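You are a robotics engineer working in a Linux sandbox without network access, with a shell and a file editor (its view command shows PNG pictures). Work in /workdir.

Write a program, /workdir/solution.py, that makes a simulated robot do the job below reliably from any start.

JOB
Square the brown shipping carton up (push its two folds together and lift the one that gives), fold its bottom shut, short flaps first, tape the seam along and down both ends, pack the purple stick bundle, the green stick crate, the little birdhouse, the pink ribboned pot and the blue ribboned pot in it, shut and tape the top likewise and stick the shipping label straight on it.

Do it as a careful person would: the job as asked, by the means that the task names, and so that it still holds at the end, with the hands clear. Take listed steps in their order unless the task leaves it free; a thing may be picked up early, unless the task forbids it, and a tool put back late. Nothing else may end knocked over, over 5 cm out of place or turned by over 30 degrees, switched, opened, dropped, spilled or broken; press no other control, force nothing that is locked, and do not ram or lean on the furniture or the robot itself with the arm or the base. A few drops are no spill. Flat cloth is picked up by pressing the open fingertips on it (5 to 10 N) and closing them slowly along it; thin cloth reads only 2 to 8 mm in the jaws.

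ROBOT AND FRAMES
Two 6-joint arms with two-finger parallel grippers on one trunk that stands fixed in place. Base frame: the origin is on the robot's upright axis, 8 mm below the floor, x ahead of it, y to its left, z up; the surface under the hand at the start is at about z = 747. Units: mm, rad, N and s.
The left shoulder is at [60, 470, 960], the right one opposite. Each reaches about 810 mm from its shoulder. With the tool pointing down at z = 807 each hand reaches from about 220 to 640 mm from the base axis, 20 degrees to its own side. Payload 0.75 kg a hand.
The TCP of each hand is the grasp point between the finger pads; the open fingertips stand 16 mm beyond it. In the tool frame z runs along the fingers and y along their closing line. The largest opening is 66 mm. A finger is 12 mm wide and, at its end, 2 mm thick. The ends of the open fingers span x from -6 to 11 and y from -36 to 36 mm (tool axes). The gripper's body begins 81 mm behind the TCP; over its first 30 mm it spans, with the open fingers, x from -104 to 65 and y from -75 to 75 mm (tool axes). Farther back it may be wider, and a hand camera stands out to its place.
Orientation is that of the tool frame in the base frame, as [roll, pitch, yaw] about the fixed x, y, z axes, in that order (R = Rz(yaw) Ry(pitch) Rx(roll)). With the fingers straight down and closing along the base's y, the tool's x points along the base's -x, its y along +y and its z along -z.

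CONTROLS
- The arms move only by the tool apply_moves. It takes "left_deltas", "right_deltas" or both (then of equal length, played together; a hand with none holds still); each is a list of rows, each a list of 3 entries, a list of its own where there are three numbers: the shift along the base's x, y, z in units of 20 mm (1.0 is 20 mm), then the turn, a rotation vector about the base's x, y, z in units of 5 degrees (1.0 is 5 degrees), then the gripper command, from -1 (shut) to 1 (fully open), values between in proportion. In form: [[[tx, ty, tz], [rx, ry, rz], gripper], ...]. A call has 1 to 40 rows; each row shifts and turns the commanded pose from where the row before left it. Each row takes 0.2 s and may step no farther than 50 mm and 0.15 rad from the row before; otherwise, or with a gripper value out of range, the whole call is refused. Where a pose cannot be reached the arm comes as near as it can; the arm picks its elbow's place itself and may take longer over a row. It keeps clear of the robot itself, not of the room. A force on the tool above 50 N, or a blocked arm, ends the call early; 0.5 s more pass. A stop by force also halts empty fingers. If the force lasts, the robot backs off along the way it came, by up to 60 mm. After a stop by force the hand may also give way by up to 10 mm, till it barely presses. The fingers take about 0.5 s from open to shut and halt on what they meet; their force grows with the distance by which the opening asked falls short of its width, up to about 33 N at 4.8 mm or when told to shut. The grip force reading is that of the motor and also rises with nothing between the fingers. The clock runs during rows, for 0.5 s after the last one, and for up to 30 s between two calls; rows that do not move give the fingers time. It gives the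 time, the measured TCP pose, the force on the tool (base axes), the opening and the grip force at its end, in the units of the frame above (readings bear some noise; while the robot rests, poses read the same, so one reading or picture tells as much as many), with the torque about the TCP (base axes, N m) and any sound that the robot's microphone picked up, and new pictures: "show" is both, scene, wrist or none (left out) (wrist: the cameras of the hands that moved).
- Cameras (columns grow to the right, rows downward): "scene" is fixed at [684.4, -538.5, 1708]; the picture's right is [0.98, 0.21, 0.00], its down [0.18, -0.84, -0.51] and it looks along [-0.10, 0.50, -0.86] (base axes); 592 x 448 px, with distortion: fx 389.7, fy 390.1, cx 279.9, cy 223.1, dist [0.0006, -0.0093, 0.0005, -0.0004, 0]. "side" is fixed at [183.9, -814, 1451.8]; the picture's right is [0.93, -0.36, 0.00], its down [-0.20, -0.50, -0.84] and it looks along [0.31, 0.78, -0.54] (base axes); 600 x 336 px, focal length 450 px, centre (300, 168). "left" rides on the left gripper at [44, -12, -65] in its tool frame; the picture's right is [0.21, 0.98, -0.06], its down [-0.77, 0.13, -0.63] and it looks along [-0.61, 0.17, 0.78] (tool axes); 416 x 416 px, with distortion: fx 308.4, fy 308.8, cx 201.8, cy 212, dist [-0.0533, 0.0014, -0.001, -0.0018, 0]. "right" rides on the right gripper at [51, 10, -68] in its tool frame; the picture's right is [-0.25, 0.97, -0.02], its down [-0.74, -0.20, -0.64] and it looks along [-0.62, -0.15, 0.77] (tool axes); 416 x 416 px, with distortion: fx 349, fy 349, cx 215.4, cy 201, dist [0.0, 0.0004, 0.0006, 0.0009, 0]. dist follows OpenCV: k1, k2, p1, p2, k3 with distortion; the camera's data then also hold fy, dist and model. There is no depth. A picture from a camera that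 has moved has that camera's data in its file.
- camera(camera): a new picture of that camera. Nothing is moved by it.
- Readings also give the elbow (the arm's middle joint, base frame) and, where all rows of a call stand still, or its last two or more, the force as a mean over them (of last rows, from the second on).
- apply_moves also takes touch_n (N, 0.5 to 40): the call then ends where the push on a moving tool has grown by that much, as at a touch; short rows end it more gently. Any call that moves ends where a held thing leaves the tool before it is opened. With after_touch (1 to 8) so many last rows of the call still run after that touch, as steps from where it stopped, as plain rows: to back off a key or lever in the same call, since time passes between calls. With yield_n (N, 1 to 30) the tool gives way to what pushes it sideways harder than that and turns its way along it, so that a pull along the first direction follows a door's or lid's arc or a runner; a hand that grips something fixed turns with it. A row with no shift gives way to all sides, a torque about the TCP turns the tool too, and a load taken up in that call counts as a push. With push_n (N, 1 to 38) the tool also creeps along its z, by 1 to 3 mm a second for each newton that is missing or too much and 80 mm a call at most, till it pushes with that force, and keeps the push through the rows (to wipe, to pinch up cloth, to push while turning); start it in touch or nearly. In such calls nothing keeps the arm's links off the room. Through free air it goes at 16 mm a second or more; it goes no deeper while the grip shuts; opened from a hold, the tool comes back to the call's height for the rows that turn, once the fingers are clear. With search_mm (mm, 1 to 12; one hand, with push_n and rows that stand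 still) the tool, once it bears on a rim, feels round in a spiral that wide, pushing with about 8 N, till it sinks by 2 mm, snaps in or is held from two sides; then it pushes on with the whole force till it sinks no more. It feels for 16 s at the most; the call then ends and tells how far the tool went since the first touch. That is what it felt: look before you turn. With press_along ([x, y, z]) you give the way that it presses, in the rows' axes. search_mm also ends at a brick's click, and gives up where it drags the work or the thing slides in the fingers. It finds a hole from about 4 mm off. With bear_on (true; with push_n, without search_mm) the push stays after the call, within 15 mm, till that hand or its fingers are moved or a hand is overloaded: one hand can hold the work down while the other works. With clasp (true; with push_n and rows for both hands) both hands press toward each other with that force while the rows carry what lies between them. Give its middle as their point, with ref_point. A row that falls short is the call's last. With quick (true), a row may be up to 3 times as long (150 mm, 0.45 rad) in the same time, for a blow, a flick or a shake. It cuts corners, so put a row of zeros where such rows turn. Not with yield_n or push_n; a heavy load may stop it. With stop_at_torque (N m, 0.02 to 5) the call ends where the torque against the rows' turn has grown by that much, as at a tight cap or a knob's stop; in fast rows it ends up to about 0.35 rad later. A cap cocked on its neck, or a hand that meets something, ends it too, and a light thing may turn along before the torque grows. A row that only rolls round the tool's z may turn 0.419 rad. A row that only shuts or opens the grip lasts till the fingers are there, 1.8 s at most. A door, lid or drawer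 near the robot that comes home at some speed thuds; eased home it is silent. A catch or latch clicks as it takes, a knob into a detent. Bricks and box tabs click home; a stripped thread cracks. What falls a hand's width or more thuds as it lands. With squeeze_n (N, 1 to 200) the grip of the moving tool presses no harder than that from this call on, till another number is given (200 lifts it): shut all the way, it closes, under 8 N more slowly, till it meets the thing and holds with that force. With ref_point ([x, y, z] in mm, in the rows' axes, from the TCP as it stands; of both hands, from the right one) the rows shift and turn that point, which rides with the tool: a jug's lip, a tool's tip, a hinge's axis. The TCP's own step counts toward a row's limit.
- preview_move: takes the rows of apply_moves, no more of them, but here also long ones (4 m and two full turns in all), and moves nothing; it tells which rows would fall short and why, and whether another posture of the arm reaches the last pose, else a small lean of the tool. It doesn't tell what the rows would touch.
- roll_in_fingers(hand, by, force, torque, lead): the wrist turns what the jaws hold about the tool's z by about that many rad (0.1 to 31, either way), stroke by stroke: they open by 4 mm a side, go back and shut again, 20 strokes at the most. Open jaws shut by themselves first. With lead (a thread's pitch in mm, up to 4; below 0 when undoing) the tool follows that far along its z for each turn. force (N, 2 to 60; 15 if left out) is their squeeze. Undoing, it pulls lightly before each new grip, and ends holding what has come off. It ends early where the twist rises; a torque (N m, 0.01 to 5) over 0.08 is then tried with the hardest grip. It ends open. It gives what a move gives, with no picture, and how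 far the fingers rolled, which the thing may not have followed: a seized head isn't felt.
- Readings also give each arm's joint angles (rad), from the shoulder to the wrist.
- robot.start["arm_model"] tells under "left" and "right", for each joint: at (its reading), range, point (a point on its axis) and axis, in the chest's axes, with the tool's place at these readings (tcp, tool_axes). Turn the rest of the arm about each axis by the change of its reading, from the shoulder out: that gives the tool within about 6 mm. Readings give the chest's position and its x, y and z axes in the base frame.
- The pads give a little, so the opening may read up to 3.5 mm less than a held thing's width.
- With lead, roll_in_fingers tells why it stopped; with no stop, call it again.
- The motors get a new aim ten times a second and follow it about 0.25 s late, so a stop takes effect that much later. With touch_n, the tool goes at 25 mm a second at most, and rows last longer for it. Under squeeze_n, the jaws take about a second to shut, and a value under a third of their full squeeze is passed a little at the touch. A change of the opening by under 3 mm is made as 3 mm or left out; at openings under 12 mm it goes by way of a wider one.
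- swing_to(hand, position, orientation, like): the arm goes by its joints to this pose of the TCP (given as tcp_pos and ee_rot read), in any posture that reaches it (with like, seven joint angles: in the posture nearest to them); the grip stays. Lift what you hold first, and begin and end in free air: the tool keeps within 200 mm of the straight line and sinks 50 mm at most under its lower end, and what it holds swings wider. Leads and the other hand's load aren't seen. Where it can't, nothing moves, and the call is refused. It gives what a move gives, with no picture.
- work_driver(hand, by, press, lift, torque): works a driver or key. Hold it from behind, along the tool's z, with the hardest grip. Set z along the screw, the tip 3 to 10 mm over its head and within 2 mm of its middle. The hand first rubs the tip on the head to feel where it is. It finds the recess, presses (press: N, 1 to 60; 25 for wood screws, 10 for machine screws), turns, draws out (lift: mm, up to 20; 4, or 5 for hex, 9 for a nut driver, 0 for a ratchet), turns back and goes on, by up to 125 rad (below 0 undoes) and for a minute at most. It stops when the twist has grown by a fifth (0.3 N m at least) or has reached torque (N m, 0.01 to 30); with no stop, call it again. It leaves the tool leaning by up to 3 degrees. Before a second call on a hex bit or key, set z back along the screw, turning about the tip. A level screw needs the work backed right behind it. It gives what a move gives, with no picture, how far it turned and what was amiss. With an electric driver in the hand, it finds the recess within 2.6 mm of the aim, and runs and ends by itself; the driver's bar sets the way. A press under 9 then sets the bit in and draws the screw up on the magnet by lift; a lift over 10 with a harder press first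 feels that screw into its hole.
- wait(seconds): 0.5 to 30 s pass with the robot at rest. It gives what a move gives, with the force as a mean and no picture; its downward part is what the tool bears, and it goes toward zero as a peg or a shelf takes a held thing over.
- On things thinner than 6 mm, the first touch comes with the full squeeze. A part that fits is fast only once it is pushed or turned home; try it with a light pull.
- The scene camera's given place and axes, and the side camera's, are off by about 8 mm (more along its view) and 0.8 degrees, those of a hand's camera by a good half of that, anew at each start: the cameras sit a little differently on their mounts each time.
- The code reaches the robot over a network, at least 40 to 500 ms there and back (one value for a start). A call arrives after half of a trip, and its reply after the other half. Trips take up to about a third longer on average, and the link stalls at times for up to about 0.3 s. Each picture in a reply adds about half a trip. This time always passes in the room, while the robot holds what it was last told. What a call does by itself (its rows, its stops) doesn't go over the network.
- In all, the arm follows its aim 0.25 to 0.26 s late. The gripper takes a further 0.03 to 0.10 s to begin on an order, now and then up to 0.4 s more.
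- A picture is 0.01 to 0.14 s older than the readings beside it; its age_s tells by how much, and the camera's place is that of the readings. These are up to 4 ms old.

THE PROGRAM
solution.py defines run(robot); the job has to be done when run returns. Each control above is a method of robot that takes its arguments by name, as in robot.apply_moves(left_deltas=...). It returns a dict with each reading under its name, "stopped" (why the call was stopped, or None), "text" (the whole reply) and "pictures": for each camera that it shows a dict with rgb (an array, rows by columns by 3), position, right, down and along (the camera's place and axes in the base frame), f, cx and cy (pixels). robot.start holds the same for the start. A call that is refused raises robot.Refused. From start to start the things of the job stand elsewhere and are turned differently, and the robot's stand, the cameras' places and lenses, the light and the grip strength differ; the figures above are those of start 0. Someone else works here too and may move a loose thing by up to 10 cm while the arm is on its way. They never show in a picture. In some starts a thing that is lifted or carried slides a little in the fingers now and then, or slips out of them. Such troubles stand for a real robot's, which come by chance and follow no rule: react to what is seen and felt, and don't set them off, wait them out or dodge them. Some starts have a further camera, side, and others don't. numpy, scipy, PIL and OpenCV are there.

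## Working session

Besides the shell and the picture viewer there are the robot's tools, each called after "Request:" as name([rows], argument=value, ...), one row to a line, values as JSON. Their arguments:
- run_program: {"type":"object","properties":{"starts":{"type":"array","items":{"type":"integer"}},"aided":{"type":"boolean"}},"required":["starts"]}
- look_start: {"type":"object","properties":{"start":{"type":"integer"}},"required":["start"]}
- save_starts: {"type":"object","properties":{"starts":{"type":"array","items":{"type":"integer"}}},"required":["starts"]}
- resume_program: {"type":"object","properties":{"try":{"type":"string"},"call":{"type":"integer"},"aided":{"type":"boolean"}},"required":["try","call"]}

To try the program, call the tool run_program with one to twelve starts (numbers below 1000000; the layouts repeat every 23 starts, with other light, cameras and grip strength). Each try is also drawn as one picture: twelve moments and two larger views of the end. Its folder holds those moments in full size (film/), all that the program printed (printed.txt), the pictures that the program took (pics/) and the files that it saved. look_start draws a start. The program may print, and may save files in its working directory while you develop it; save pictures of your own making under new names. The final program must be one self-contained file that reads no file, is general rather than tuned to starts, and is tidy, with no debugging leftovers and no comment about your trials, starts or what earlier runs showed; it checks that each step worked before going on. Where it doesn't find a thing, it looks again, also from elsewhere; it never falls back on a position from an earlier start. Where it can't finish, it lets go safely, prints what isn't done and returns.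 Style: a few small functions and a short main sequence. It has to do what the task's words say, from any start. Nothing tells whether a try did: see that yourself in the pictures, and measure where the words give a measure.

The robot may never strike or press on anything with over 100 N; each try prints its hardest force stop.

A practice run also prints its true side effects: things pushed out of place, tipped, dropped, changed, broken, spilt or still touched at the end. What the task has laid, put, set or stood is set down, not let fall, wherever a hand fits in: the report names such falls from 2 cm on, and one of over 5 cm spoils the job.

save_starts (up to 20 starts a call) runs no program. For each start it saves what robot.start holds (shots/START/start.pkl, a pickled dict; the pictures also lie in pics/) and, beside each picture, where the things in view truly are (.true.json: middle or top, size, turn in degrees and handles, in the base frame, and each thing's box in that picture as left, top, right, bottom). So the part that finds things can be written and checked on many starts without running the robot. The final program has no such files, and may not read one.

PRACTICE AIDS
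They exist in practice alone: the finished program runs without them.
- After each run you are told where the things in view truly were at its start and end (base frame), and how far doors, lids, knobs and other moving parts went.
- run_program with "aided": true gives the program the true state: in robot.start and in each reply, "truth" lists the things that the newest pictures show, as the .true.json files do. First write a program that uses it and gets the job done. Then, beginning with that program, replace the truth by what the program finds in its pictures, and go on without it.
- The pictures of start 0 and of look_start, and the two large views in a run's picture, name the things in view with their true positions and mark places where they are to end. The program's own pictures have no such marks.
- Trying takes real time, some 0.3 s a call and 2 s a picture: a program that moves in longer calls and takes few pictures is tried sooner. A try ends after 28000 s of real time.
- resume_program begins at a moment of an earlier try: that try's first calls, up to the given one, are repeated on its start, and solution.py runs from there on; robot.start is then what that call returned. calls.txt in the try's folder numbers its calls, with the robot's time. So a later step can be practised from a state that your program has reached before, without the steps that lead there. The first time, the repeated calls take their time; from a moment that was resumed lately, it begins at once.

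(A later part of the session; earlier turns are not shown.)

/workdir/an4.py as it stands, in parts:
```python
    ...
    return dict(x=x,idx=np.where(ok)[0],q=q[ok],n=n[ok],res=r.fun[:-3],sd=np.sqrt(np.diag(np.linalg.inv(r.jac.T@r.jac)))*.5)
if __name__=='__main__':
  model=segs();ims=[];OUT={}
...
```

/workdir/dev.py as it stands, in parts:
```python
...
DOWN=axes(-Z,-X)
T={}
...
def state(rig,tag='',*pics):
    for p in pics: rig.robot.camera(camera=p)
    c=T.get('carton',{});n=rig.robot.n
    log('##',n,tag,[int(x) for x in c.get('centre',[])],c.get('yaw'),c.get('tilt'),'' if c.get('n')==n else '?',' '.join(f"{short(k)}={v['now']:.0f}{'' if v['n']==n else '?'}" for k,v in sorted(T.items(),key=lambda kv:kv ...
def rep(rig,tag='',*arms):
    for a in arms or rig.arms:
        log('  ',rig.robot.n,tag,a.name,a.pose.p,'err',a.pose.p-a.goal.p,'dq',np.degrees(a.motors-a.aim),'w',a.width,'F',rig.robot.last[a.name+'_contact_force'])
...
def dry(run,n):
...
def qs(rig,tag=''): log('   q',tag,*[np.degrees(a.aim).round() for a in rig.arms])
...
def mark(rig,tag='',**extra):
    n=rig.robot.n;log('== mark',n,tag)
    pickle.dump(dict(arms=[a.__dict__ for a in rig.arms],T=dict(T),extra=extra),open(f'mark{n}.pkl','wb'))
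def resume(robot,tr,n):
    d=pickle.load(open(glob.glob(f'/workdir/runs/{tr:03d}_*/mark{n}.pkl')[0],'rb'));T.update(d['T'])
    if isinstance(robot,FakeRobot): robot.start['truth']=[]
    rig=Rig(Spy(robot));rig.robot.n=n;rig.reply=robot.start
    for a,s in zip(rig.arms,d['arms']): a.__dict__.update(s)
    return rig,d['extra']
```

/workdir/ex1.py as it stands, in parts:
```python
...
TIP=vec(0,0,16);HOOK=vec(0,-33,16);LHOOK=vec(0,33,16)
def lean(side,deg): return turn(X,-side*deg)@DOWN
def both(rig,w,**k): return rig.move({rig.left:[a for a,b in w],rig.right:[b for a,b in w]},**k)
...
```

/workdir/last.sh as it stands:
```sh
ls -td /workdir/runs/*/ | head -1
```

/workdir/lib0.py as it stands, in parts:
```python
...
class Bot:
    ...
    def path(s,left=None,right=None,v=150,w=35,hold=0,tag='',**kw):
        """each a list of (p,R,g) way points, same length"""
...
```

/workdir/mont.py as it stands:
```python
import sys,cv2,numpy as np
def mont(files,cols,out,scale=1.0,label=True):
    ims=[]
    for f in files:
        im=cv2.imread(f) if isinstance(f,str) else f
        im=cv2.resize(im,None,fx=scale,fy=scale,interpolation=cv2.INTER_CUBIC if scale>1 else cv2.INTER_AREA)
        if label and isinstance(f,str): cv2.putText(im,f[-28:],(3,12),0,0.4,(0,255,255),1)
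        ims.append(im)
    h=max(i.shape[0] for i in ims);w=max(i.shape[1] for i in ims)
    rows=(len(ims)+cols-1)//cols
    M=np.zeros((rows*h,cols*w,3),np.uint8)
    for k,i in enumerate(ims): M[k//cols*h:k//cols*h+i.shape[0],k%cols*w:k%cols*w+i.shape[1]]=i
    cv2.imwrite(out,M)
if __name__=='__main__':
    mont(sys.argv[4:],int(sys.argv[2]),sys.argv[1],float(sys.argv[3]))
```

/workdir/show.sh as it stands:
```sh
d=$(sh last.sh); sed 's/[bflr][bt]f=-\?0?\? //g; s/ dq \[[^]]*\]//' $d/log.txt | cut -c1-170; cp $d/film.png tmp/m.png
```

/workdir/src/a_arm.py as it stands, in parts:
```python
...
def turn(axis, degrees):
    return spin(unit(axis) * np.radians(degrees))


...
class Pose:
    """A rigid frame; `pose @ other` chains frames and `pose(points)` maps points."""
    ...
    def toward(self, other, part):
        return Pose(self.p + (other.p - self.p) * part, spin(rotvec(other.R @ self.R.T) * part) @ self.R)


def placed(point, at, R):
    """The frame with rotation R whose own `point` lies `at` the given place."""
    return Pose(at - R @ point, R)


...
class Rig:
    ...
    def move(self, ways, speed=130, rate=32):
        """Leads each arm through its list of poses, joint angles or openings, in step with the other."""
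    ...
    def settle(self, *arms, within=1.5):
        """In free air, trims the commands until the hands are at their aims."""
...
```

```bash
cd /workdir && sh show.sh | tail -46 | head -44;  d=$(sh last.sh); python3 mont.py tmp/m.png 3 0.8 $(ls $d/pics/*side.png | tail -17 | head -9)
```

```text
   27  right [ 415.1 -138.8  874.6] err [ 7.7 -7.6 -0.9] w 50.2 F [-9.4, -17.9, 7.8]
   q  [ -21.   40.  104. -101.   82.   52.] [ 23.  39. 118. 117.  78. -70.]
== mark 27 clasped
## 29 0 [426, 0, 878] -96.0 1  bw=88 lw=92 rw=92?
   29  left [ 441.4  139.  1048. ] err [11.5 13.2 -0.5] w 65.7 F [1.3, 14.1, -7.6]
   29  right [ 413.3 -138.5 1013.3] err [ 5.9 -7.3 -2.2] w 50.2 F [-1.8, -12.4, -9.7]
## 31 3.3333333333333335 [414, 2, 881] -95.0 10  bw=89 lw=91 rw=91
   31  left [ 455.   139.2 1048.7] err [12.3 13.9  2.3] w 65.7 F [8.5, 10.4, -2.5]
   31  right [ 424.2 -139.7 1015.2] err [ 7.6 -8.2 -0.5] w 50.2 F [-1.4, -14.4, -9.5]
## 33 6.666666666666667 [399, 3, 884] -95.0 20  bw=89 lw=91 rw=91
   33  left [ 467.5  139.5 1043.4] err [12.5 14.6  1.1] w 65.7 F [0.8, 14.1, -5.0]
   33  right [ 434.5 -140.8 1014.5] err [ 8.7 -9.   0.1] w 50.2 F [-1.4, -14.6, -9.7]
## 35 10.0 [385, 3, 890] -94.0 30  bw=89 lw=91 rw=91
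   35  left [ 478.3  139.  1037.5] err [11.9 14.3  1.2] w 65.7 F [-0.3, 13.3, -6.2]
   35  right [ 443.3 -142.1 1011. ] err [  8.7 -10.3  -0.8] w 50.2 F [0.0, -13.6, -10.0]
## 37 13.333333333333334 [374, 4, 898] -94.0 40  bw=90 lw=90 rw=90
   37  left [ 488.   139.6 1029.5] err [11.3 15.2  1.1] w 65.7 F [-9.7, 19.1, -3.3]
   37  right [ 452.  -141.7 1007.2] err [ 9.1 -9.9 -0.5] w 50.2 F [-2.0, -15.4, -9.7]
## 39 16.666666666666668 [363, 5, 908] -93.0 50  bw=91 lw=89 rw=89
   39  left [ 497.2  140.5 1016.7] err [11.6 16.3 -2.4] w 65.7 F [-14.2, 20.2, -0.9]
   39  right [ 458.9 -141.8 1004.8] err [  8.3 -10.2   2.4] w 50.2 F [-11.0, -16.0, -0.4]
## 41 20.0 [380, 4, 917] -80.0 59  bw=102 lw=78 rw=78
   41  left [ 504.4  139.9 1005. ] err [11.4 15.8 -3.3] w 65.7 F [-14.0, 18.2, -0.1]
   41  right [ 466.6 -142.   994.3] err [  9.2 -10.6  -1.7] w 50.2 F [-12.4, -14.4, 1.5]
  ~ 42 heard: thud
## 43 23.333333333333332 [447, -5, 737] -19.0 0  fbf=1 rbf=1? ftf=1 ltf=-1 bw=133 lw=47 rw=47?
   43  left [499.4 124.2 997. ] err [0.8 0.1 0.5] w 65.7 F [-14.4, 6.8, -0.3]
   43  right [ 464.4 -131.4  987.6] err [ 1.3 -0.5 -0.8] w 50.2 F [-11.5, -4.9, -0.2]
## 45 26.666666666666668 [447, -5, 737] -19.0 0  fbf=1 rbf=1? ftf=1 ltf=-1 bw=133 lw=47 rw=47?
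   45  left [502.  124.3 984.5] err [-0.1  0.2  0.6] w 65.7 F [-14.9, 5.7, -0.5]
   45  right [ 468.2 -130.   980.6] err [0.7 0.2 0.6] w 50.2 F [-13.7, -3.5, 1.1]
## 47 30.0 [447, -5, 737] -19.0 0  fbf=1 rbf=1? ftf=1 ltf=-1 bw=133 lw=47 rw=47?
   47  left [503.1 124.4 971.2] err [-0.5  0.2  0.2] w 65.7 F [-16.3, 5.9, -0.3]
   47  right [ 471.4 -129.8  972.3] err [ 0.8 -0.3  1.3] w 50.2 F [-13.8, -4.0, 0.8]
## 49 30 [447, -5, 737] -19.0 0  fbf=1 rbf=1? ftf=1 ltf=-1 bw=133 lw=47 rw=47?
   49  left [502.9 123.5 880.9] err [-0.7 -0.7  0.9] w 65.7 F [5.0, -1.1, 3.9]
   49  right [ 470.5 -130.2  880. ] err [-0.1 -0.7  0. ] w 50.2 F [2.6, 1.0, 4.8]
## 51 stood [447, -5, 737] -19.0 0  fbf=1 rbf=1? ftf=1 ltf=-1 bw=133 lw=47 rw=47?
   51  left [502.9 123.5 880.9] err [-0.7 -0.7  0.9] w 65.7 F [5.0, -1.1, 3.9]
   51  right [ 470.5 -130.2  880. ] err [-0.1 -0.7  0. ] w 50.2 F [2.6, 1.0, 4.8]
   q  [-22.  39.  87. -73.  58. -67.] [22. 33. 98. 79. 54. 58.]
## 53 rel 124 [447, -5, 737] -19.0 0  fbf=1 rbf=1? ftf=1 ltf=-1 bw=133 lw=47 rw=47?
## 55 rel 135 [447, -5, 737] -19.0 0  fbf=1 rbf=1? ftf=1 ltf=-1 bw=133 lw=47 rw=47?
## 57 rel 150 [447, -5, 737] -19.0 0  fbf=1 rbf=1? ftf=1 ltf=-1 bw=133 lw=47 rw=47?
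```

View /workdir/tmp/m.png

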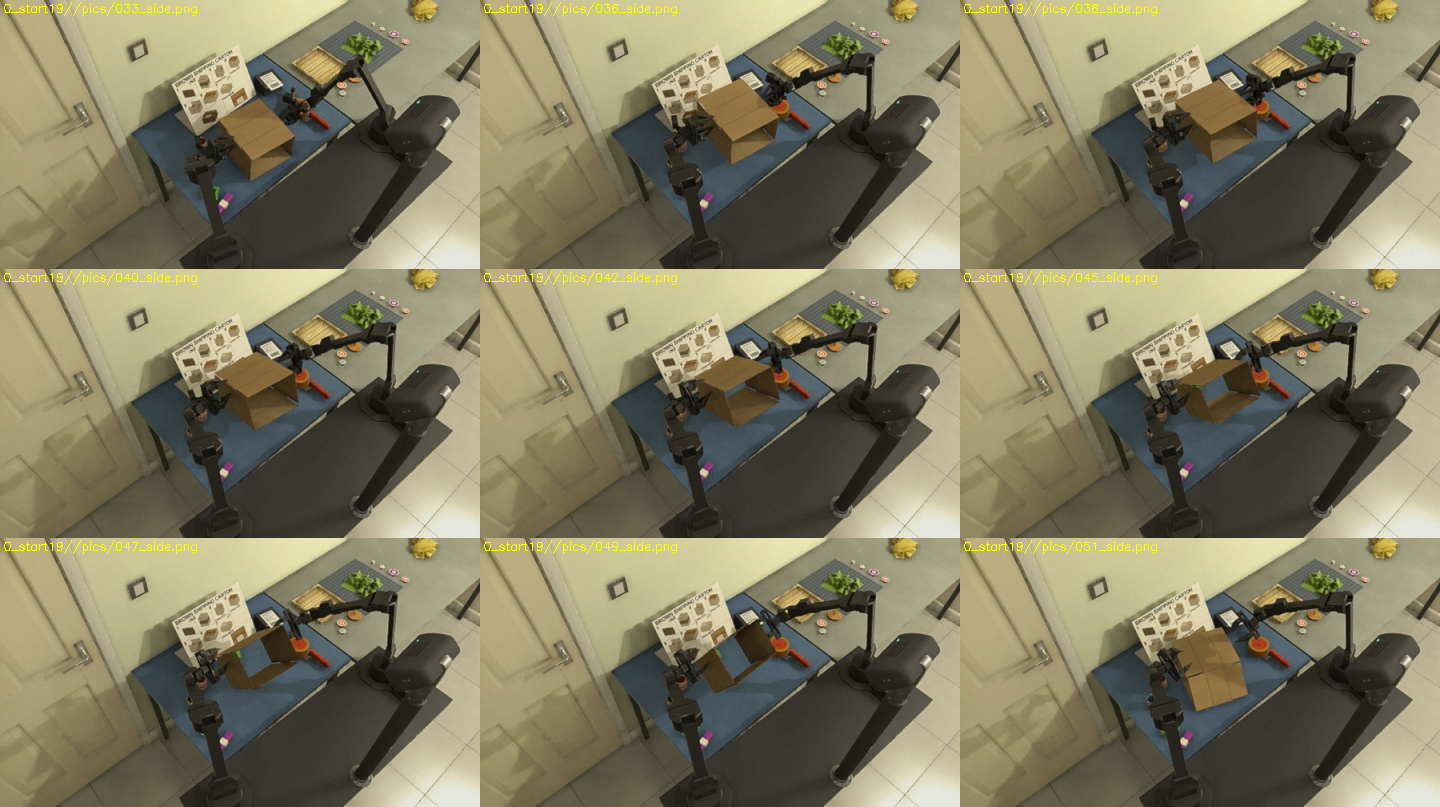

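```bash
cd /workdir && cat > solution.py <<'E'
import sys; sys.path.insert(0,'/workdir')
from ex1 import *
def run(robot):
    rig,_=resume(robot,20,27);L,R=rig.arms;zt=735
    F=Pose((426,81,zt),turn(Z,-5));K=F@Pose((0,-85,0));S=Pose(K.p);M=K+Z*88.5
    left=lambda y,l=90,g=0:placed(LHOOK,vec(0,y,52),turn(Z,g)@lean(1,l))
    right=lambda y,g=0:placed(TIP,vec(0,-y,52),turn(Z,-g)@lean(-1,90))
    up=M+Z*140;top=S@Pose((0,0,228),turn(Y,90))
    way=[(up,0)]+[(up.toward(top,k/9),0) for k in range(1,10)]+[(S@Pose((0,0,137),turn(Y,90)),0)]
    for m,g in way: both(rig,[(m@left(114,90,g),m@right(112,g))],speed=70,rate=25);state(rig,g,'side')
    rep(rig);mark(rig,'stood')
    for y in(124,135,150):
        both(rig,[(m@left(y,90),m@right(y))],speed=30);state(rig,f'rel {y}','side')
    both(rig,[(L.goal+Z*200,R.goal+Z*200)]);state(rig,'free','side','scene');mark(rig,'free')
if __name__=='__main__': dry(run,19)
E
python3 solution.py | tail -1
```

```text
(no output)
```

Request:
resume_program(try="020_start19", call=27, aided=true)

```text
start 19: the program ran to its end; ended at 64 s after 31 calls; force stops 0; side effects: none; picture: runs/021_start19/film.png
truly, at the start (base frame, mm): brown shipping carton middle [426.0, 81.0, 737.0], turned -95.0 degrees; purple stick bundle middle [285.0, 307.0, 747.0], turned -72.0 degrees; brown shipping carton inside top [381.0, 85.0, 824.0], turned -95.0 degrees; green stick crate middle [371.0, 316.0, 751.0], turned -141.0 degrees; little birdhouse middle [620.0, -34.0, 766.0], turned -118.0 degrees; pink ribboned pot middle [599.0, 199.0, 766.0], turned 133.0 degrees; blue ribboned pot middle [535.0, 296.0, 766.0], turned -168.0 degrees; shipping label middle [673.0, -326.0, 811.0], turned -99.0 degrees; brown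 shipping carton back wall middle [411.0, -88.0, 747.0], turned to 178.0 degrees (shut 90.0, open 0.0); brown shipping carton back bottom flap middle [318.0, -80.0, 747.0], turned to 0.0 degrees (shut 90.0, open 0.0); brown shipping carton back top flap middle [505.0, -96.0, 747.0], turned to 0.0 degrees (shut 90.0, open 0.0); red tape gun middle [426.0, -342.0, 764.0], turned 0.0 degrees; brown shipping carton front bottom flap middle [332.0, 89.0, 737.0], turned to 0.0 degrees (shut 90.0, open 0.0); brown shipping carton front top flap middle [519.0, 74.0, 737.0], turned to 0.0 degrees (shut 90.0, open 0.0); brown shipping carton left wall middle [428.0, 116.0, 744.0], turned to 2.0 degrees (shut 90.0, open 0.0); brown shipping carton left bottom flap middle [339.0, 124.0, 744.0], turned to 0.0 degrees (shut 90.0, open 0.0)
truly, at the end (base frame, mm): brown shipping carton middle [332.0, 15.0, 872.0], turned -88.0 degrees; purple stick bundle middle [285.0, 307.0, 747.0], turned -72.0 degrees; brown shipping carton inside top [418.0, 17.0, 916.0], turned -88.0 degrees; green stick crate middle [371.0, 316.0, 751.0], turned -141.0 degrees; pink ribboned pot middle [599.0, 199.0, 766.0], turned 133.0 degrees; blue ribboned pot middle [543.0, 313.0, 766.0], turned -175.0 degrees; shipping label middle [673.0, -326.0, 811.0], turned -99.0 degrees; brown shipping carton right bottom flap middle [421.0, -117.0, 962.0], turned to 0.0 degrees (shut 90.0, open 0.0); brown shipping carton left bottom flap middle [414.0, 127.0, 962.0], turned to -0.0 degrees (shut 90.0, open 0.0); brown shipping carton back bottom flap middle [504.0, -5.0, 966.0], turned to 0.0 degrees (shut 90.0, open 0.0); brown shipping carton right wall middle [422.0, -117.0, 872.0], turned to 81.5 degrees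 (shut 90.0, open 0.0); brown shipping carton left wall middle [414.0, 127.0, 872.0], turned to 81.5 degrees (shut 90.0, open 0.0); brown shipping carton front bottom flap middle [332.0, 15.0, 966.0], turned to 0.0 degrees (shut 90.0, open 0.0); brown shipping carton back wall middle [504.0, -5.0, 872.0], turned to 98.5 degrees (shut 90.0, open 0.0); brown shipping carton right top flap middle [421.0, -117.0, 782.0], turned to -0.0 degrees (shut 90.0, open 0.0); brown shipping carton left top flap middle [414.0, 127.0, 782.0], turned to 0.0 degrees (shut 90.0, open 0.0)
truly, parts that move: brown shipping carton back wall turns from 90 (shut) to 0 (open) degrees: 178 at the start, 52.7 to 178 on the way, 98.5 at the end; brown shipping carton back bottom flap turns from 90 (shut) to 0 (open) degrees: 0 at the start, 0 to 0 on the way, 0 at the end; brown shipping carton back top flap turns from 90 (shut) to 0 (open) degrees: 0 at the start, 0 to 0 on the way, -0 at the end; brown shipping carton front bottom flap turns from 90 (shut) to 0 (open) degrees: 0 at the start, 0 to 0 on the way, 0 at the end; brown shipping carton front top flap turns from 90 (shut) to 0 (open) degrees: 0 at the start, 0 to 0.1 on the way, 0.1 at the end; brown shipping carton left wall turns from 90 (shut) to 0 (open) degrees: 2 at the start, 2 to 127.3 on the way, 81.5 at the end; brown shipping carton left bottom flap turns from 90 (shut) to 0 (open) degrees: 0 at the start, 0 to 0 on the way, -0 at the end; brown shipping carton left top flap turns from 90 (shut) to 0 (open) degrees: 0 at the start, 0 to 0 on the way, 0 at the end
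```

```bash
cd /workdir && sh show.sh; ls runs | tail -2
```

```text
## 29 0 [425, 0, 878] -96.0 1  bw=88 lw=92 rw=92?
## 31 0 [411, 0, 877] -94.0 10  bw=90 lw=90 rw=90
## 33 0 [397, 1, 881] -94.0 20  bw=90 lw=90 rw=90
## 35 0 [383, 2, 888] -94.0 30  bw=90 lw=90 rw=90
## 37 0 [371, 3, 897] -93.0 40  bw=90 lw=90 rw=90
## 39 0 [360, 3, 907] -93.0 50  bw=90 lw=90 rw=90
## 41 0 [352, 2, 920] -92.0 60  bw=90 lw=90 rw=90
## 43 0 [346, 2, 933] -92.0 70  bw=91 lw=89 rw=89
## 45 0 [341, 1, 947] -91.0 80  bw=91 lw=89 rw=89
## 47 0 [340, 1, 962] -91.0 90  bw=91 lw=89 rw=89
## 49 0 [339, 2, 872] -90.0 90  bw=92 lw=88 rw=88
   49  left [511.3 137.8 872.6] err [ 7.7 11.5  0.6] w 65.7 F [-14.1, 13.5, 7.8]
   49  right [ 479.6 -142.2  872.5] err [  9.  -10.5   0.5] w 50.2 F [-11.0, -11.3, 6.2]
== mark 49 stood
## 51 rel 124 [332, 15, 872] -88.0 90  bw=98 lw=82 rw=82
## 53 rel 135 [332, 15, 872] -88.0 90  bw=98 lw=82 rw=82
## 55 rel 150 [332, 15, 872] -88.0 90  bw=98 lw=82 rw=82
## 58 free [332, 15, 872] -88.0 90  bw=98 lw=82 rw=82
== mark 58 free
020_start19
021_start19
```

```bash
cd /workdir && head -3 runs/021_start19/calls.txt; tail -2 runs/021_start19/calls.txt; cat > solution.py <<'E'
import sys; sys.path.insert(0,'/workdir')
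from ex1 import *
def run(robot):
    rig,_=resume(robot,21,49);L,R=rig.arms;zt=735
    F=Pose((426,81,zt),turn(Z,-5));K=F@Pose((0,-85,0));S=Pose(K.p);M=K+Z*88.5
    left=lambda y,l=90,g=0:placed(LHOOK,vec(0,y,52),turn(Z,g)@lean(1,l))
    right=lambda y,g=0:placed(TIP,vec(0,-y,52),turn(Z,-g)@lean(-1,90))
    m=S@Pose((0,0,137),turn(Y,90))
    for g in(10,15,20,25,30):
        both(rig,[(m@left(114,90,g),m@right(112,g))],speed=70,rate=25);state(rig,g,'side','right')
    rep(rig)
    both(rig,[(m@left(150,90,30),m@right(150,30))],speed=30)
    both(rig,[(L.goal+Z*200,R.goal+Z*200)]);state(rig,'free','side','scene')
    rig.robot.wait(seconds=30);state(rig,'wait','side','scene');mark(rig,'free')
    # short flaps
    c=(vec(*T['left wall']['centre'])+T['right wall']['centre'])/2;B=Pose((*c[:2],zt+137+47),turn(Z,T['carton']['yaw']+90))
    def push(side,ang,r=62):
        a=np.radians(ang);return B@placed(TIP,vec(0,side*(120-r*np.sin(a)+5*np.cos(a)),r*np.cos(a)+5*np.sin(a)),lean(side,np.interp(ang,[0,60,90],[45,35,28])))
    rig.move({L:[0],R:[0]})
    both(rig,[(push(1,-25)+Z*80,push(-1,-25)+Z*80)])
    both(rig,[(push(1,a),push(-1,a)) for a in(-25,-10,0)],speed=50)
    last=0
    for top in(20,45,70,90,110,130):
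        both(rig,[(push(1,a),push(-1,a)) for a in np.linspace(last,top,8)],speed=50);state(rig,f'to {top}','side','scene')
        last=top-60
        both(rig,[(push(1,a),push(-1,a)) for a in np.linspace(top,last,6)],speed=50);state(rig,f'back','side','scene');mark(rig)
    rig.robot.wait(seconds=30);state(rig,'wait','side','scene')
if __name__=='__main__':
    T['right wall']=dict(centre=[422,-117,872],n=0);dry(run,19)
E
python3 solution.py | tail -1
```

```text
1 1.4 s swing_to
2 2.8 s swing_to
3 4.0 s apply_moves
57 64.1 s camera
58 64.2 s camera
```

Request:
resume_program(try="021_start19", call=49, aided=true)

```text
start 19: the program ran to its end; ended at 177 s after 64 calls; force stops 0; side effects: none; picture: runs/022_start19/film.png
truly, at the start (base frame, mm): brown shipping carton middle [426.0, 81.0, 737.0], turned -95.0 degrees; purple stick bundle middle [285.0, 307.0, 747.0], turned -72.0 degrees; brown shipping carton inside top [381.0, 85.0, 824.0], turned -95.0 degrees; green stick crate middle [371.0, 316.0, 751.0], turned -141.0 degrees; little birdhouse middle [620.0, -34.0, 766.0], turned -118.0 degrees; pink ribboned pot middle [599.0, 199.0, 766.0], turned 133.0 degrees; blue ribboned pot middle [535.0, 296.0, 766.0], turned -168.0 degrees; shipping label middle [673.0, -326.0, 811.0], turned -99.0 degrees; brown shipping carton back wall middle [411.0, -88.0, 747.0], turned to 178.0 degrees (shut 90.0, open 0.0); brown shipping carton back bottom flap middle [318.0, -80.0, 747.0], turned to 0.0 degrees (shut 90.0, open 0.0); brown shipping carton back top flap middle [505.0, -96.0, 747.0], turned to 0.0 degrees (shut 90.0, open 0.0); red tape gun middle [426.0, -342.0, 764.0], turned 0.0 degrees; brown shipping carton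 front bottom flap middle [332.0, 89.0, 737.0], turned to 0.0 degrees (shut 90.0, open 0.0); brown shipping carton front top flap middle [519.0, 74.0, 737.0], turned to 0.0 degrees (shut 90.0, open 0.0); brown shipping carton left wall middle [428.0, 116.0, 744.0], turned to 2.0 degrees (shut 90.0, open 0.0); brown shipping carton left bottom flap middle [339.0, 124.0, 744.0], turned to 0.0 degrees (shut 90.0, open 0.0)
truly, at the end (base frame, mm): brown shipping carton middle [395.0, -40.0, 872.0], turned 0.0 degrees; purple stick bundle middle [285.0, 307.0, 747.0], turned -72.0 degrees; brown shipping carton inside top [395.0, 47.0, 916.0], turned 0.0 degrees; green stick crate middle [371.0, 316.0, 751.0], turned -141.0 degrees; pink ribboned pot middle [599.0, 199.0, 766.0], turned 133.0 degrees; blue ribboned pot middle [537.0, 303.0, 766.0], turned -169.0 degrees; shipping label middle [673.0, -326.0, 811.0], turned -99.0 degrees; brown shipping carton front bottom flap middle [395.0, -39.0, 966.0], turned to 0.8 degrees (shut 90.0, open 0.0); brown shipping carton left bottom flap middle [327.0, 30.0, 962.0], turned to 1.5 degrees (shut 90.0, open 0.0); brown shipping carton left wall middle [326.0, 30.0, 872.0], turned to 51.5 degrees (shut 90.0, open 0.0); brown shipping carton back bottom flap middle [501.0, 98.0, 966.0], turned to -1.2 degrees (shut 90.0, open 0.0); brown shipping carton left top flap middle [326.0, 30.0, 782.0], turned to 0.0 degrees (shut 90.0, open 0.0); brown shipping carton front top flap middle [395.0, -40.0, 778.0], turned to -0.9 degrees (shut 90.0, open 0.0); brown shipping carton right bottom flap middle [569.0, 28.0, 962.0], turned to 1.3 degrees (shut 90.0, open 0.0); brown shipping carton back wall middle [501.0, 97.0, 872.0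], turned to 128.5 degrees (shut 90.0, open 0.0); brown shipping carton right wall middle [569.0, 28.0, 872.0], turned to 51.5 degrees (shut 90.0, open 0.0)
truly, parts that move: brown shipping carton back wall turns from 90 (shut) to 0 (open) degrees: 178 at the start, 88.4 to 178 on the way, 128.5 at the end; brown shipping carton back bottom flap turns from 90 (shut) to 0 (open) degrees: 0 at the start, -1.6 to 0 on the way, -1.2 at the end; brown shipping carton back top flap turns from 90 (shut) to 0 (open) degrees: 0 at the start, 0 to 0.2 on the way, 0.1 at the end; brown shipping carton front bottom flap turns from 90 (shut) to 0 (open) degrees: 0 at the start, -1.7 to 1.1 on the way, 0.8 at the end; brown shipping carton front top flap turns from 90 (shut) to 0 (open) degrees: 0 at the start, -0.9 to 0.1 on the way, -0.9 at the end; brown shipping carton left wall turns from 90 (shut) to 0 (open) degrees: 2 at the start, 2 to 91.6 on the way, 51.5 at the end; brown shipping carton left bottom flap turns from 90 (shut) to 0 (open) degrees: 0 at the start, 0 to 13.5 on the way, 1.5 at the end; brown shipping carton right wall turns from 90 (shut) to 0 (open) degrees: 90 at the start, 24.9 to 91.6 on the way, 51.5 at the end
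```

```bash
cd /workdir && sh show.sh
```

```text
## 52 10 [339, 2, 872] -90.0 90  bw=92 lw=88 rw=88
## 55 15 [339, 3, 872] -90.0 90  bw=92 lw=88 rw=88
## 58 20 [281, -14, 872] -63.0 90  bw=106 lw=74 rw=74
## 61 25 [281, -14, 872] -63.0 90  bw=106 lw=74 rw=74
## 64 30 [281, -14, 872] -63.0 90  bw=106 lw=74 rw=74
   64  left [504.3 122.9 883.8] err [ 0.7 -1.3  3.8] w 65.7 F [-2.6, 1.8, -6.3]
   64  right [ 471.3 -128.7  880.3] err [0.7 0.8 0.3] w 50.2 F [-0.5, -0.9, -8.4]
## 68 free [281, -14, 872] -63.0 90  bw=106 lw=74 rw=74
## 71 wait [281, -14, 872] -63.0 90  bw=106 lw=74 rw=74
== mark 71 free
## 77 to 20 [297, -19, 872] -58.0 90  bbf=-2 fbf=-2 lbf=14 rbf=13 bw=106 lw=74 rw=74
## 80 back [297, -16, 872] -53.0 90  bbf=-2 fbf=-2 lbf=1 rbf=1 bw=112 lw=68 rw=68
== mark 80 
## 83 to 45 [303, -1, 872] -34.0 90  bbf=-2 fbf=-1 lbf=3 rbf=3 bw=145 lw=35 rw=35
## 86 back [309, -26, 872] -33.0 90  bbf=-1 fbf=-1 lbf=2 rbf=1 bw=123 lw=57 rw=57
== mark 86 
## 89 to 70 [293, 2, 872] -27.0 90  bbf=-1 fbf=-1 lbf=2 rbf=2 bw=155 lw=25 rw=25
## 92 back [298, -34, 872] -25.0 90  bbf=-1 fbf=-1 lbf=2 rbf=1 bw=126 lw=54 rw=54
== mark 92 
## 95 to 90 [291, -13, 872] -14.0 90  bbf=-1 lbf=2 rbf=2 bw=155 lw=25 rw=25
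## 98 back [328, -55, 872] -9.0 90  bbf=-1 lbf=2 rbf=1 bw=128 lw=52 rw=52
== mark 98 
## 101 to 110 [368, -42, 872] 3.0 90  bbf=-1 fbf=1 lbf=2 rbf=1 bw=136 lw=44 rw=44
## 104 back [385, -45, 872] 0.0 90  bbf=-1 fbf=1 lbf=2 rbf=1 bw=128 lw=52 rw=52
== mark 104 
## 107 to 130 [394, -39, 872] 0.0 90  bbf=-1 fbf=1 lbf=1 rbf=1 ftf=-1 bw=128 lw=52 rw=52
## 110 back [395, -40, 872] 0.0 90  bbf=-1 fbf=1 lbf=2 rbf=1 ftf=-1 bw=128 lw=52 rw=52?
== mark 110 
## 113 wait [395, -40, 872] 0.0 90  bbf=-1 fbf=1 lbf=2 rbf=1 ftf=-1 bw=128 lw=52 rw=52?
```

View /workdir/tmp/m.png

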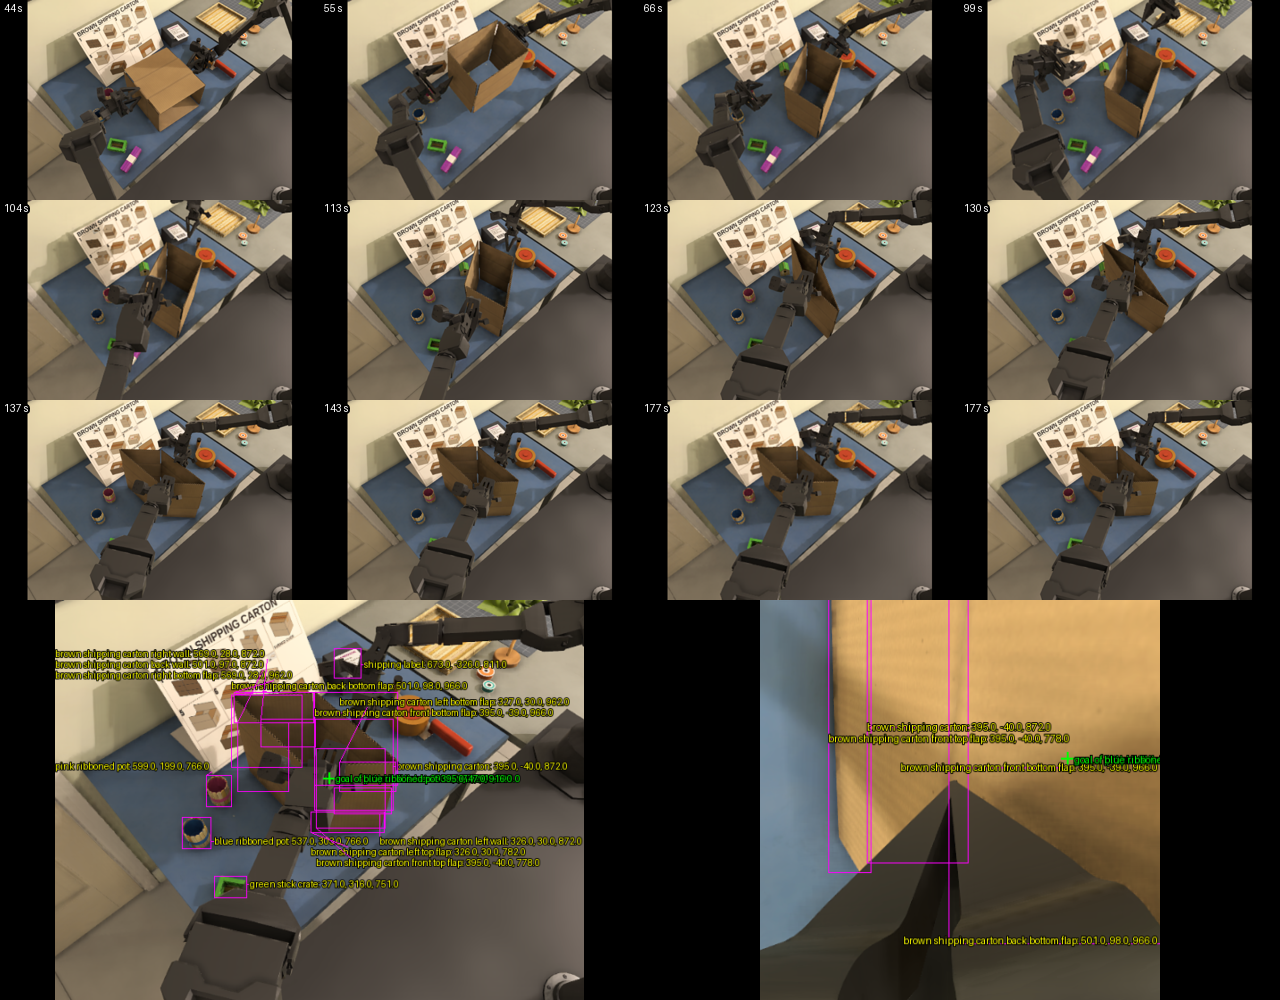

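```bash
cd /workdir && cat > solution.py <<'E'
import sys; sys.path.insert(0,'/workdir')
from ex1 import *
def run(robot):
    rig,_=resume(robot,21,58);L,R=rig.arms;zt=735
    c=(vec(*T['left wall']['centre'])+T['right wall']['centre'])/2;B=Pose((*c[:2],zt+137+47),turn(Z,T['carton']['yaw']+90))
    def push(side,ang,r=62):
        a=np.radians(ang);return B@placed(TIP,vec(0,side*(120-r*np.sin(a)+4*np.cos(a)),r*np.cos(a)+4*np.sin(a)),turn(X,-side*np.clip(80-ang,0,80))@turn(Z,side*90)@DOWN)
    hold=B@Pose((0,122,70),DOWN)
    rig.move({L:[66,hold+Z*70],R:[66,push(-1,-15)+Z*60]});rig.settle(L);rig.go(L,hold,0,0,speed=50);state(rig,'held','side','scene');qs(rig)
    rig.go(R,*[push(-1,a) for a in(-15,0)],speed=50)
    last=0
    for top in(30,60,90,110,130,150):
        rig.go(R,*[push(-1,a) for a in np.linspace(last,top,8)],speed=50);state(rig,f'to {top}','left');rep(rig,'',R)
        last=max(top-80,-10)
        rig.go(R,*[push(-1,a) for a in np.linspace(top,last,6)],speed=50);state(rig,f'back','left');mark(rig)
    rig.robot.wait(seconds=30);state(rig,'wait','side','scene','left')
if __name__=='__main__': dry(run,19)
E
python3 solution.py | tail -1
```

```text
(no output)
```

Request:
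resume_program(try="021_start19", call=58, aided=true)

```text
start 19: the program ran to its end; ended at 150 s after 35 calls; force stops 0; side effects: pc carton left bottom is still touched; pc carton front bottom is still touched; picture: runs/023_start19/film.png
truly, at the start (base frame, mm): brown shipping carton middle [426.0, 81.0, 737.0], turned -95.0 degrees; purple stick bundle middle [285.0, 307.0, 747.0], turned -72.0 degrees; brown shipping carton inside top [381.0, 85.0, 824.0], turned -95.0 degrees; green stick crate middle [371.0, 316.0, 751.0], turned -141.0 degrees; little birdhouse middle [620.0, -34.0, 766.0], turned -118.0 degrees; pink ribboned pot middle [599.0, 199.0, 766.0], turned 133.0 degrees; blue ribboned pot middle [535.0, 296.0, 766.0], turned -168.0 degrees; shipping label middle [673.0, -326.0, 811.0], turned -99.0 degrees; brown shipping carton back wall middle [411.0, -88.0, 747.0], turned to 178.0 degrees (shut 90.0, open 0.0); brown shipping carton back bottom flap middle [318.0, -80.0, 747.0], turned to 0.0 degrees (shut 90.0, open 0.0); brown shipping carton back top flap middle [505.0, -96.0, 747.0], turned to 0.0 degrees (shut 90.0, open 0.0); red tape gun middle [426.0, -342.0, 764.0], turned 0.0 degrees; brown shipping carton front bottom flap middle [332.0, 89.0, 737.0], turned to 0.0 degrees (shut 90.0, open 0.0); brown shipping carton front top flap middle [519.0, 74.0, 737.0], turned to 0.0 degrees (shut 90.0, open 0.0); brown shipping carton left wall middle [428.0, 116.0, 744.0], turned to 2.0 degrees (shut 90.0, open 0.0); brown shipping carton left bottom flap middle [339.0, 124.0, 744.0], turned to 0.0 degrees (shut 90.0, open 0.0)
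truly, at the end (base frame, mm): brown shipping carton middle [408.0, 34.0, 873.0], turned -47.0 degrees; purple stick bundle middle [285.0, 307.0, 747.0], turned -72.0 degrees; green stick crate middle [371.0, 316.0, 751.0], turned -141.0 degrees; little birdhouse middle [639.0, 57.0, 766.0], turned -132.0 degrees; pink ribboned pot middle [599.0, 199.0, 766.0], turned 133.0 degrees; blue ribboned pot middle [543.0, 313.0, 766.0], turned -175.0 degrees; shipping label middle [673.0, -326.0, 811.0], turned -99.0 degrees; brown shipping carton left bottom flap middle [412.0, 128.0, 964.0], turned to -0.8 degrees (shut 90.0, open 0.0); brown shipping carton front bottom flap middle [409.0, 34.0, 967.0], turned to 1.3 degrees (shut 90.0, open 0.0); brown shipping carton left wall middle [412.0, 129.0, 874.0], turned to 49.4 degrees (shut 90.0, open 0.0); brown shipping carton right bottom flap middle [576.0, -48.0, 962.0], turned to 4.0 degrees (shut 90.0, open 0.0); brown shipping carton right wall middle [576.0, -50.0, 872.0], turned to 49.4 degrees (shut 90.0, open 0.0); brown shipping carton back bottom flap middle [581.0, 44.0, 967.0], turned to -1.4 degrees (shut 90.0, open 0.0); brown shipping carton front top flap middle [407.0, 35.0, 779.0], turned to -1.1 degrees (shut 90.0, open 0.0); brown shipping carton left top flap middle [412.0, 130.0, 784.0], turned to -0.0 degrees (shut 90.0, open 0.0); brown shipping carton right top flap middle [576.0, -49.0, 782.0], turned to 0.0 degrees (shut 90.0, open 0.0)
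truly, parts that move: brown shipping carton back wall turns from 90 (shut) to 0 (open) degrees: 178 at the start, 91.5 to 178 on the way, 130.6 at the end; brown shipping carton back bottom flap turns from 90 (shut) to 0 (open) degrees: 0 at the start, -8.9 to 0 on the way, -1.4 at the end; brown shipping carton back top flap turns from 90 (shut) to 0 (open) degrees: 0 at the start, 0 to 0 on the way, -0 at the end; brown shipping carton front bottom flap turns from 90 (shut) to 0 (open) degrees: 0 at the start, -7.2 to 1.3 on the way, 1.3 at the end; brown shipping carton front top flap turns from 90 (shut) to 0 (open) degrees: 0 at the start, -1.6 to 0 on the way, -1.1 at the end; brown shipping carton left wall turns from 90 (shut) to 0 (open) degrees: 2 at the start, 2 to 88.5 on the way, 49.4 at the end; brown shipping carton left bottom flap turns from 90 (shut) to 0 (open) degrees: 0 at the start, -1.3 to 3.9 on the way, -0.8 at the end; brown shipping carton right wall turns from 90 (shut) to 0 (open) degrees: 88.5 at the start, 47 to 88.5 on the way, 49.4 at the end
```

```bash
cd /workdir && sh show.sh
```

```text
## 64 held [358, 7, 872] -75.0 90  bw=104 lw=76 rw=76
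   q  [-45.  29.  62.   2.  91. -48.] [ 18.  14. 108.  91.  70.  58.]
## 67 to 30 [389, 19, 872] -59.0 90  rbf=1 bw=119 lw=61 rw=61
   67  right [421.7 -99.8 986.7] err [ 0.  -0.2  1.7] w 66.0 F [-8.0, -5.7, -2.3]
## 69 back [390, 19, 872] -59.0 90  rbf=1 bw=119 lw=61 rw=61
== mark 69 
## 71 to 60 [396, 29, 872] -55.0 90  bbf=-3 fbf=-3 lbf=2 rbf=8 bw=125 lw=55 rw=55
   71  right [430.2 -74.7 983.2] err [ 9.6 -5.9 14.7] w 66.0 F [-8.2, -14.9, 5.9]
## 73 back [390, 19, 872] -59.0 90  bbf=-2 fbf=-2 rbf=1 bw=119 lw=61 rw=61
== mark 73 
## 75 to 90 [398, 37, 872] -54.0 90  bbf=-6 fbf=-3 lbf=4 rbf=12 bw=129 lw=51 rw=51
   75  right [435.5 -63.2 960.8] err [ 15.5 -10.3  21.8] w 66.0 F [-8.9, -21.5, 8.4]
## 77 back [388, 19, 874] -58.0 91  bbf=-2 fbf=-1 rbf=1 bw=120 lw=60 rw=60
== mark 77 
## 79 to 110 [398, 37, 872] -54.0 90  bbf=-9 fbf=-3 lbf=4 rbf=16 ftf=-2 bw=129 lw=51 rw=51
   79  right [436.2 -63.6 951.9] err [16.1 -8.3 34.4] w 66.0 F [15.1, 7.4, 22.2]
## 81 back [387, 16, 883] -58.0 94  bbf=-2 fbf=-1 lbf=4 rbf=4 ftf=-2? bw=121 lw=59 rw=59
== mark 81 
## 83 to 130 [398, 37, 872] -53.0 90  bbf=-8 fbf=-2 lbf=4 rbf=15 bw=128 lw=52 rw=52
   83  right [435.5 -69.3 934.1] err [15.  -4.4 35.9] w 66.0 F [14.1, 9.1, 18.8]
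## 85 back [393, 23, 880] -55.0 93  bbf=-1 fbf=-1 lbf=3 rbf=5 bw=125 lw=55 rw=55
== mark 85 
## 87 to 150 [412, 37, 873] -44.0 89  bbf=-1 fbf=-7 lbf=-1 rbf=4 ftf=-1 bw=133 lw=47 rw=47
   87  right [419.8 -66.5 925.7] err [-1.2 14.  42.3] w 66.0 F [4.8, 16.4, 21.4]
## 89 back [408, 34, 873] -47.0 90  bbf=-1 fbf=1 lbf=-1 rbf=4 ftf=-1 bw=131 lw=49 rw=49
== mark 89 
## 93 wait [408, 34, 873] -47.0 90  bbf=-1 fbf=1 lbf=-1 rbf=4 ftf=-1 bw=131 lw=49 rw=49
```

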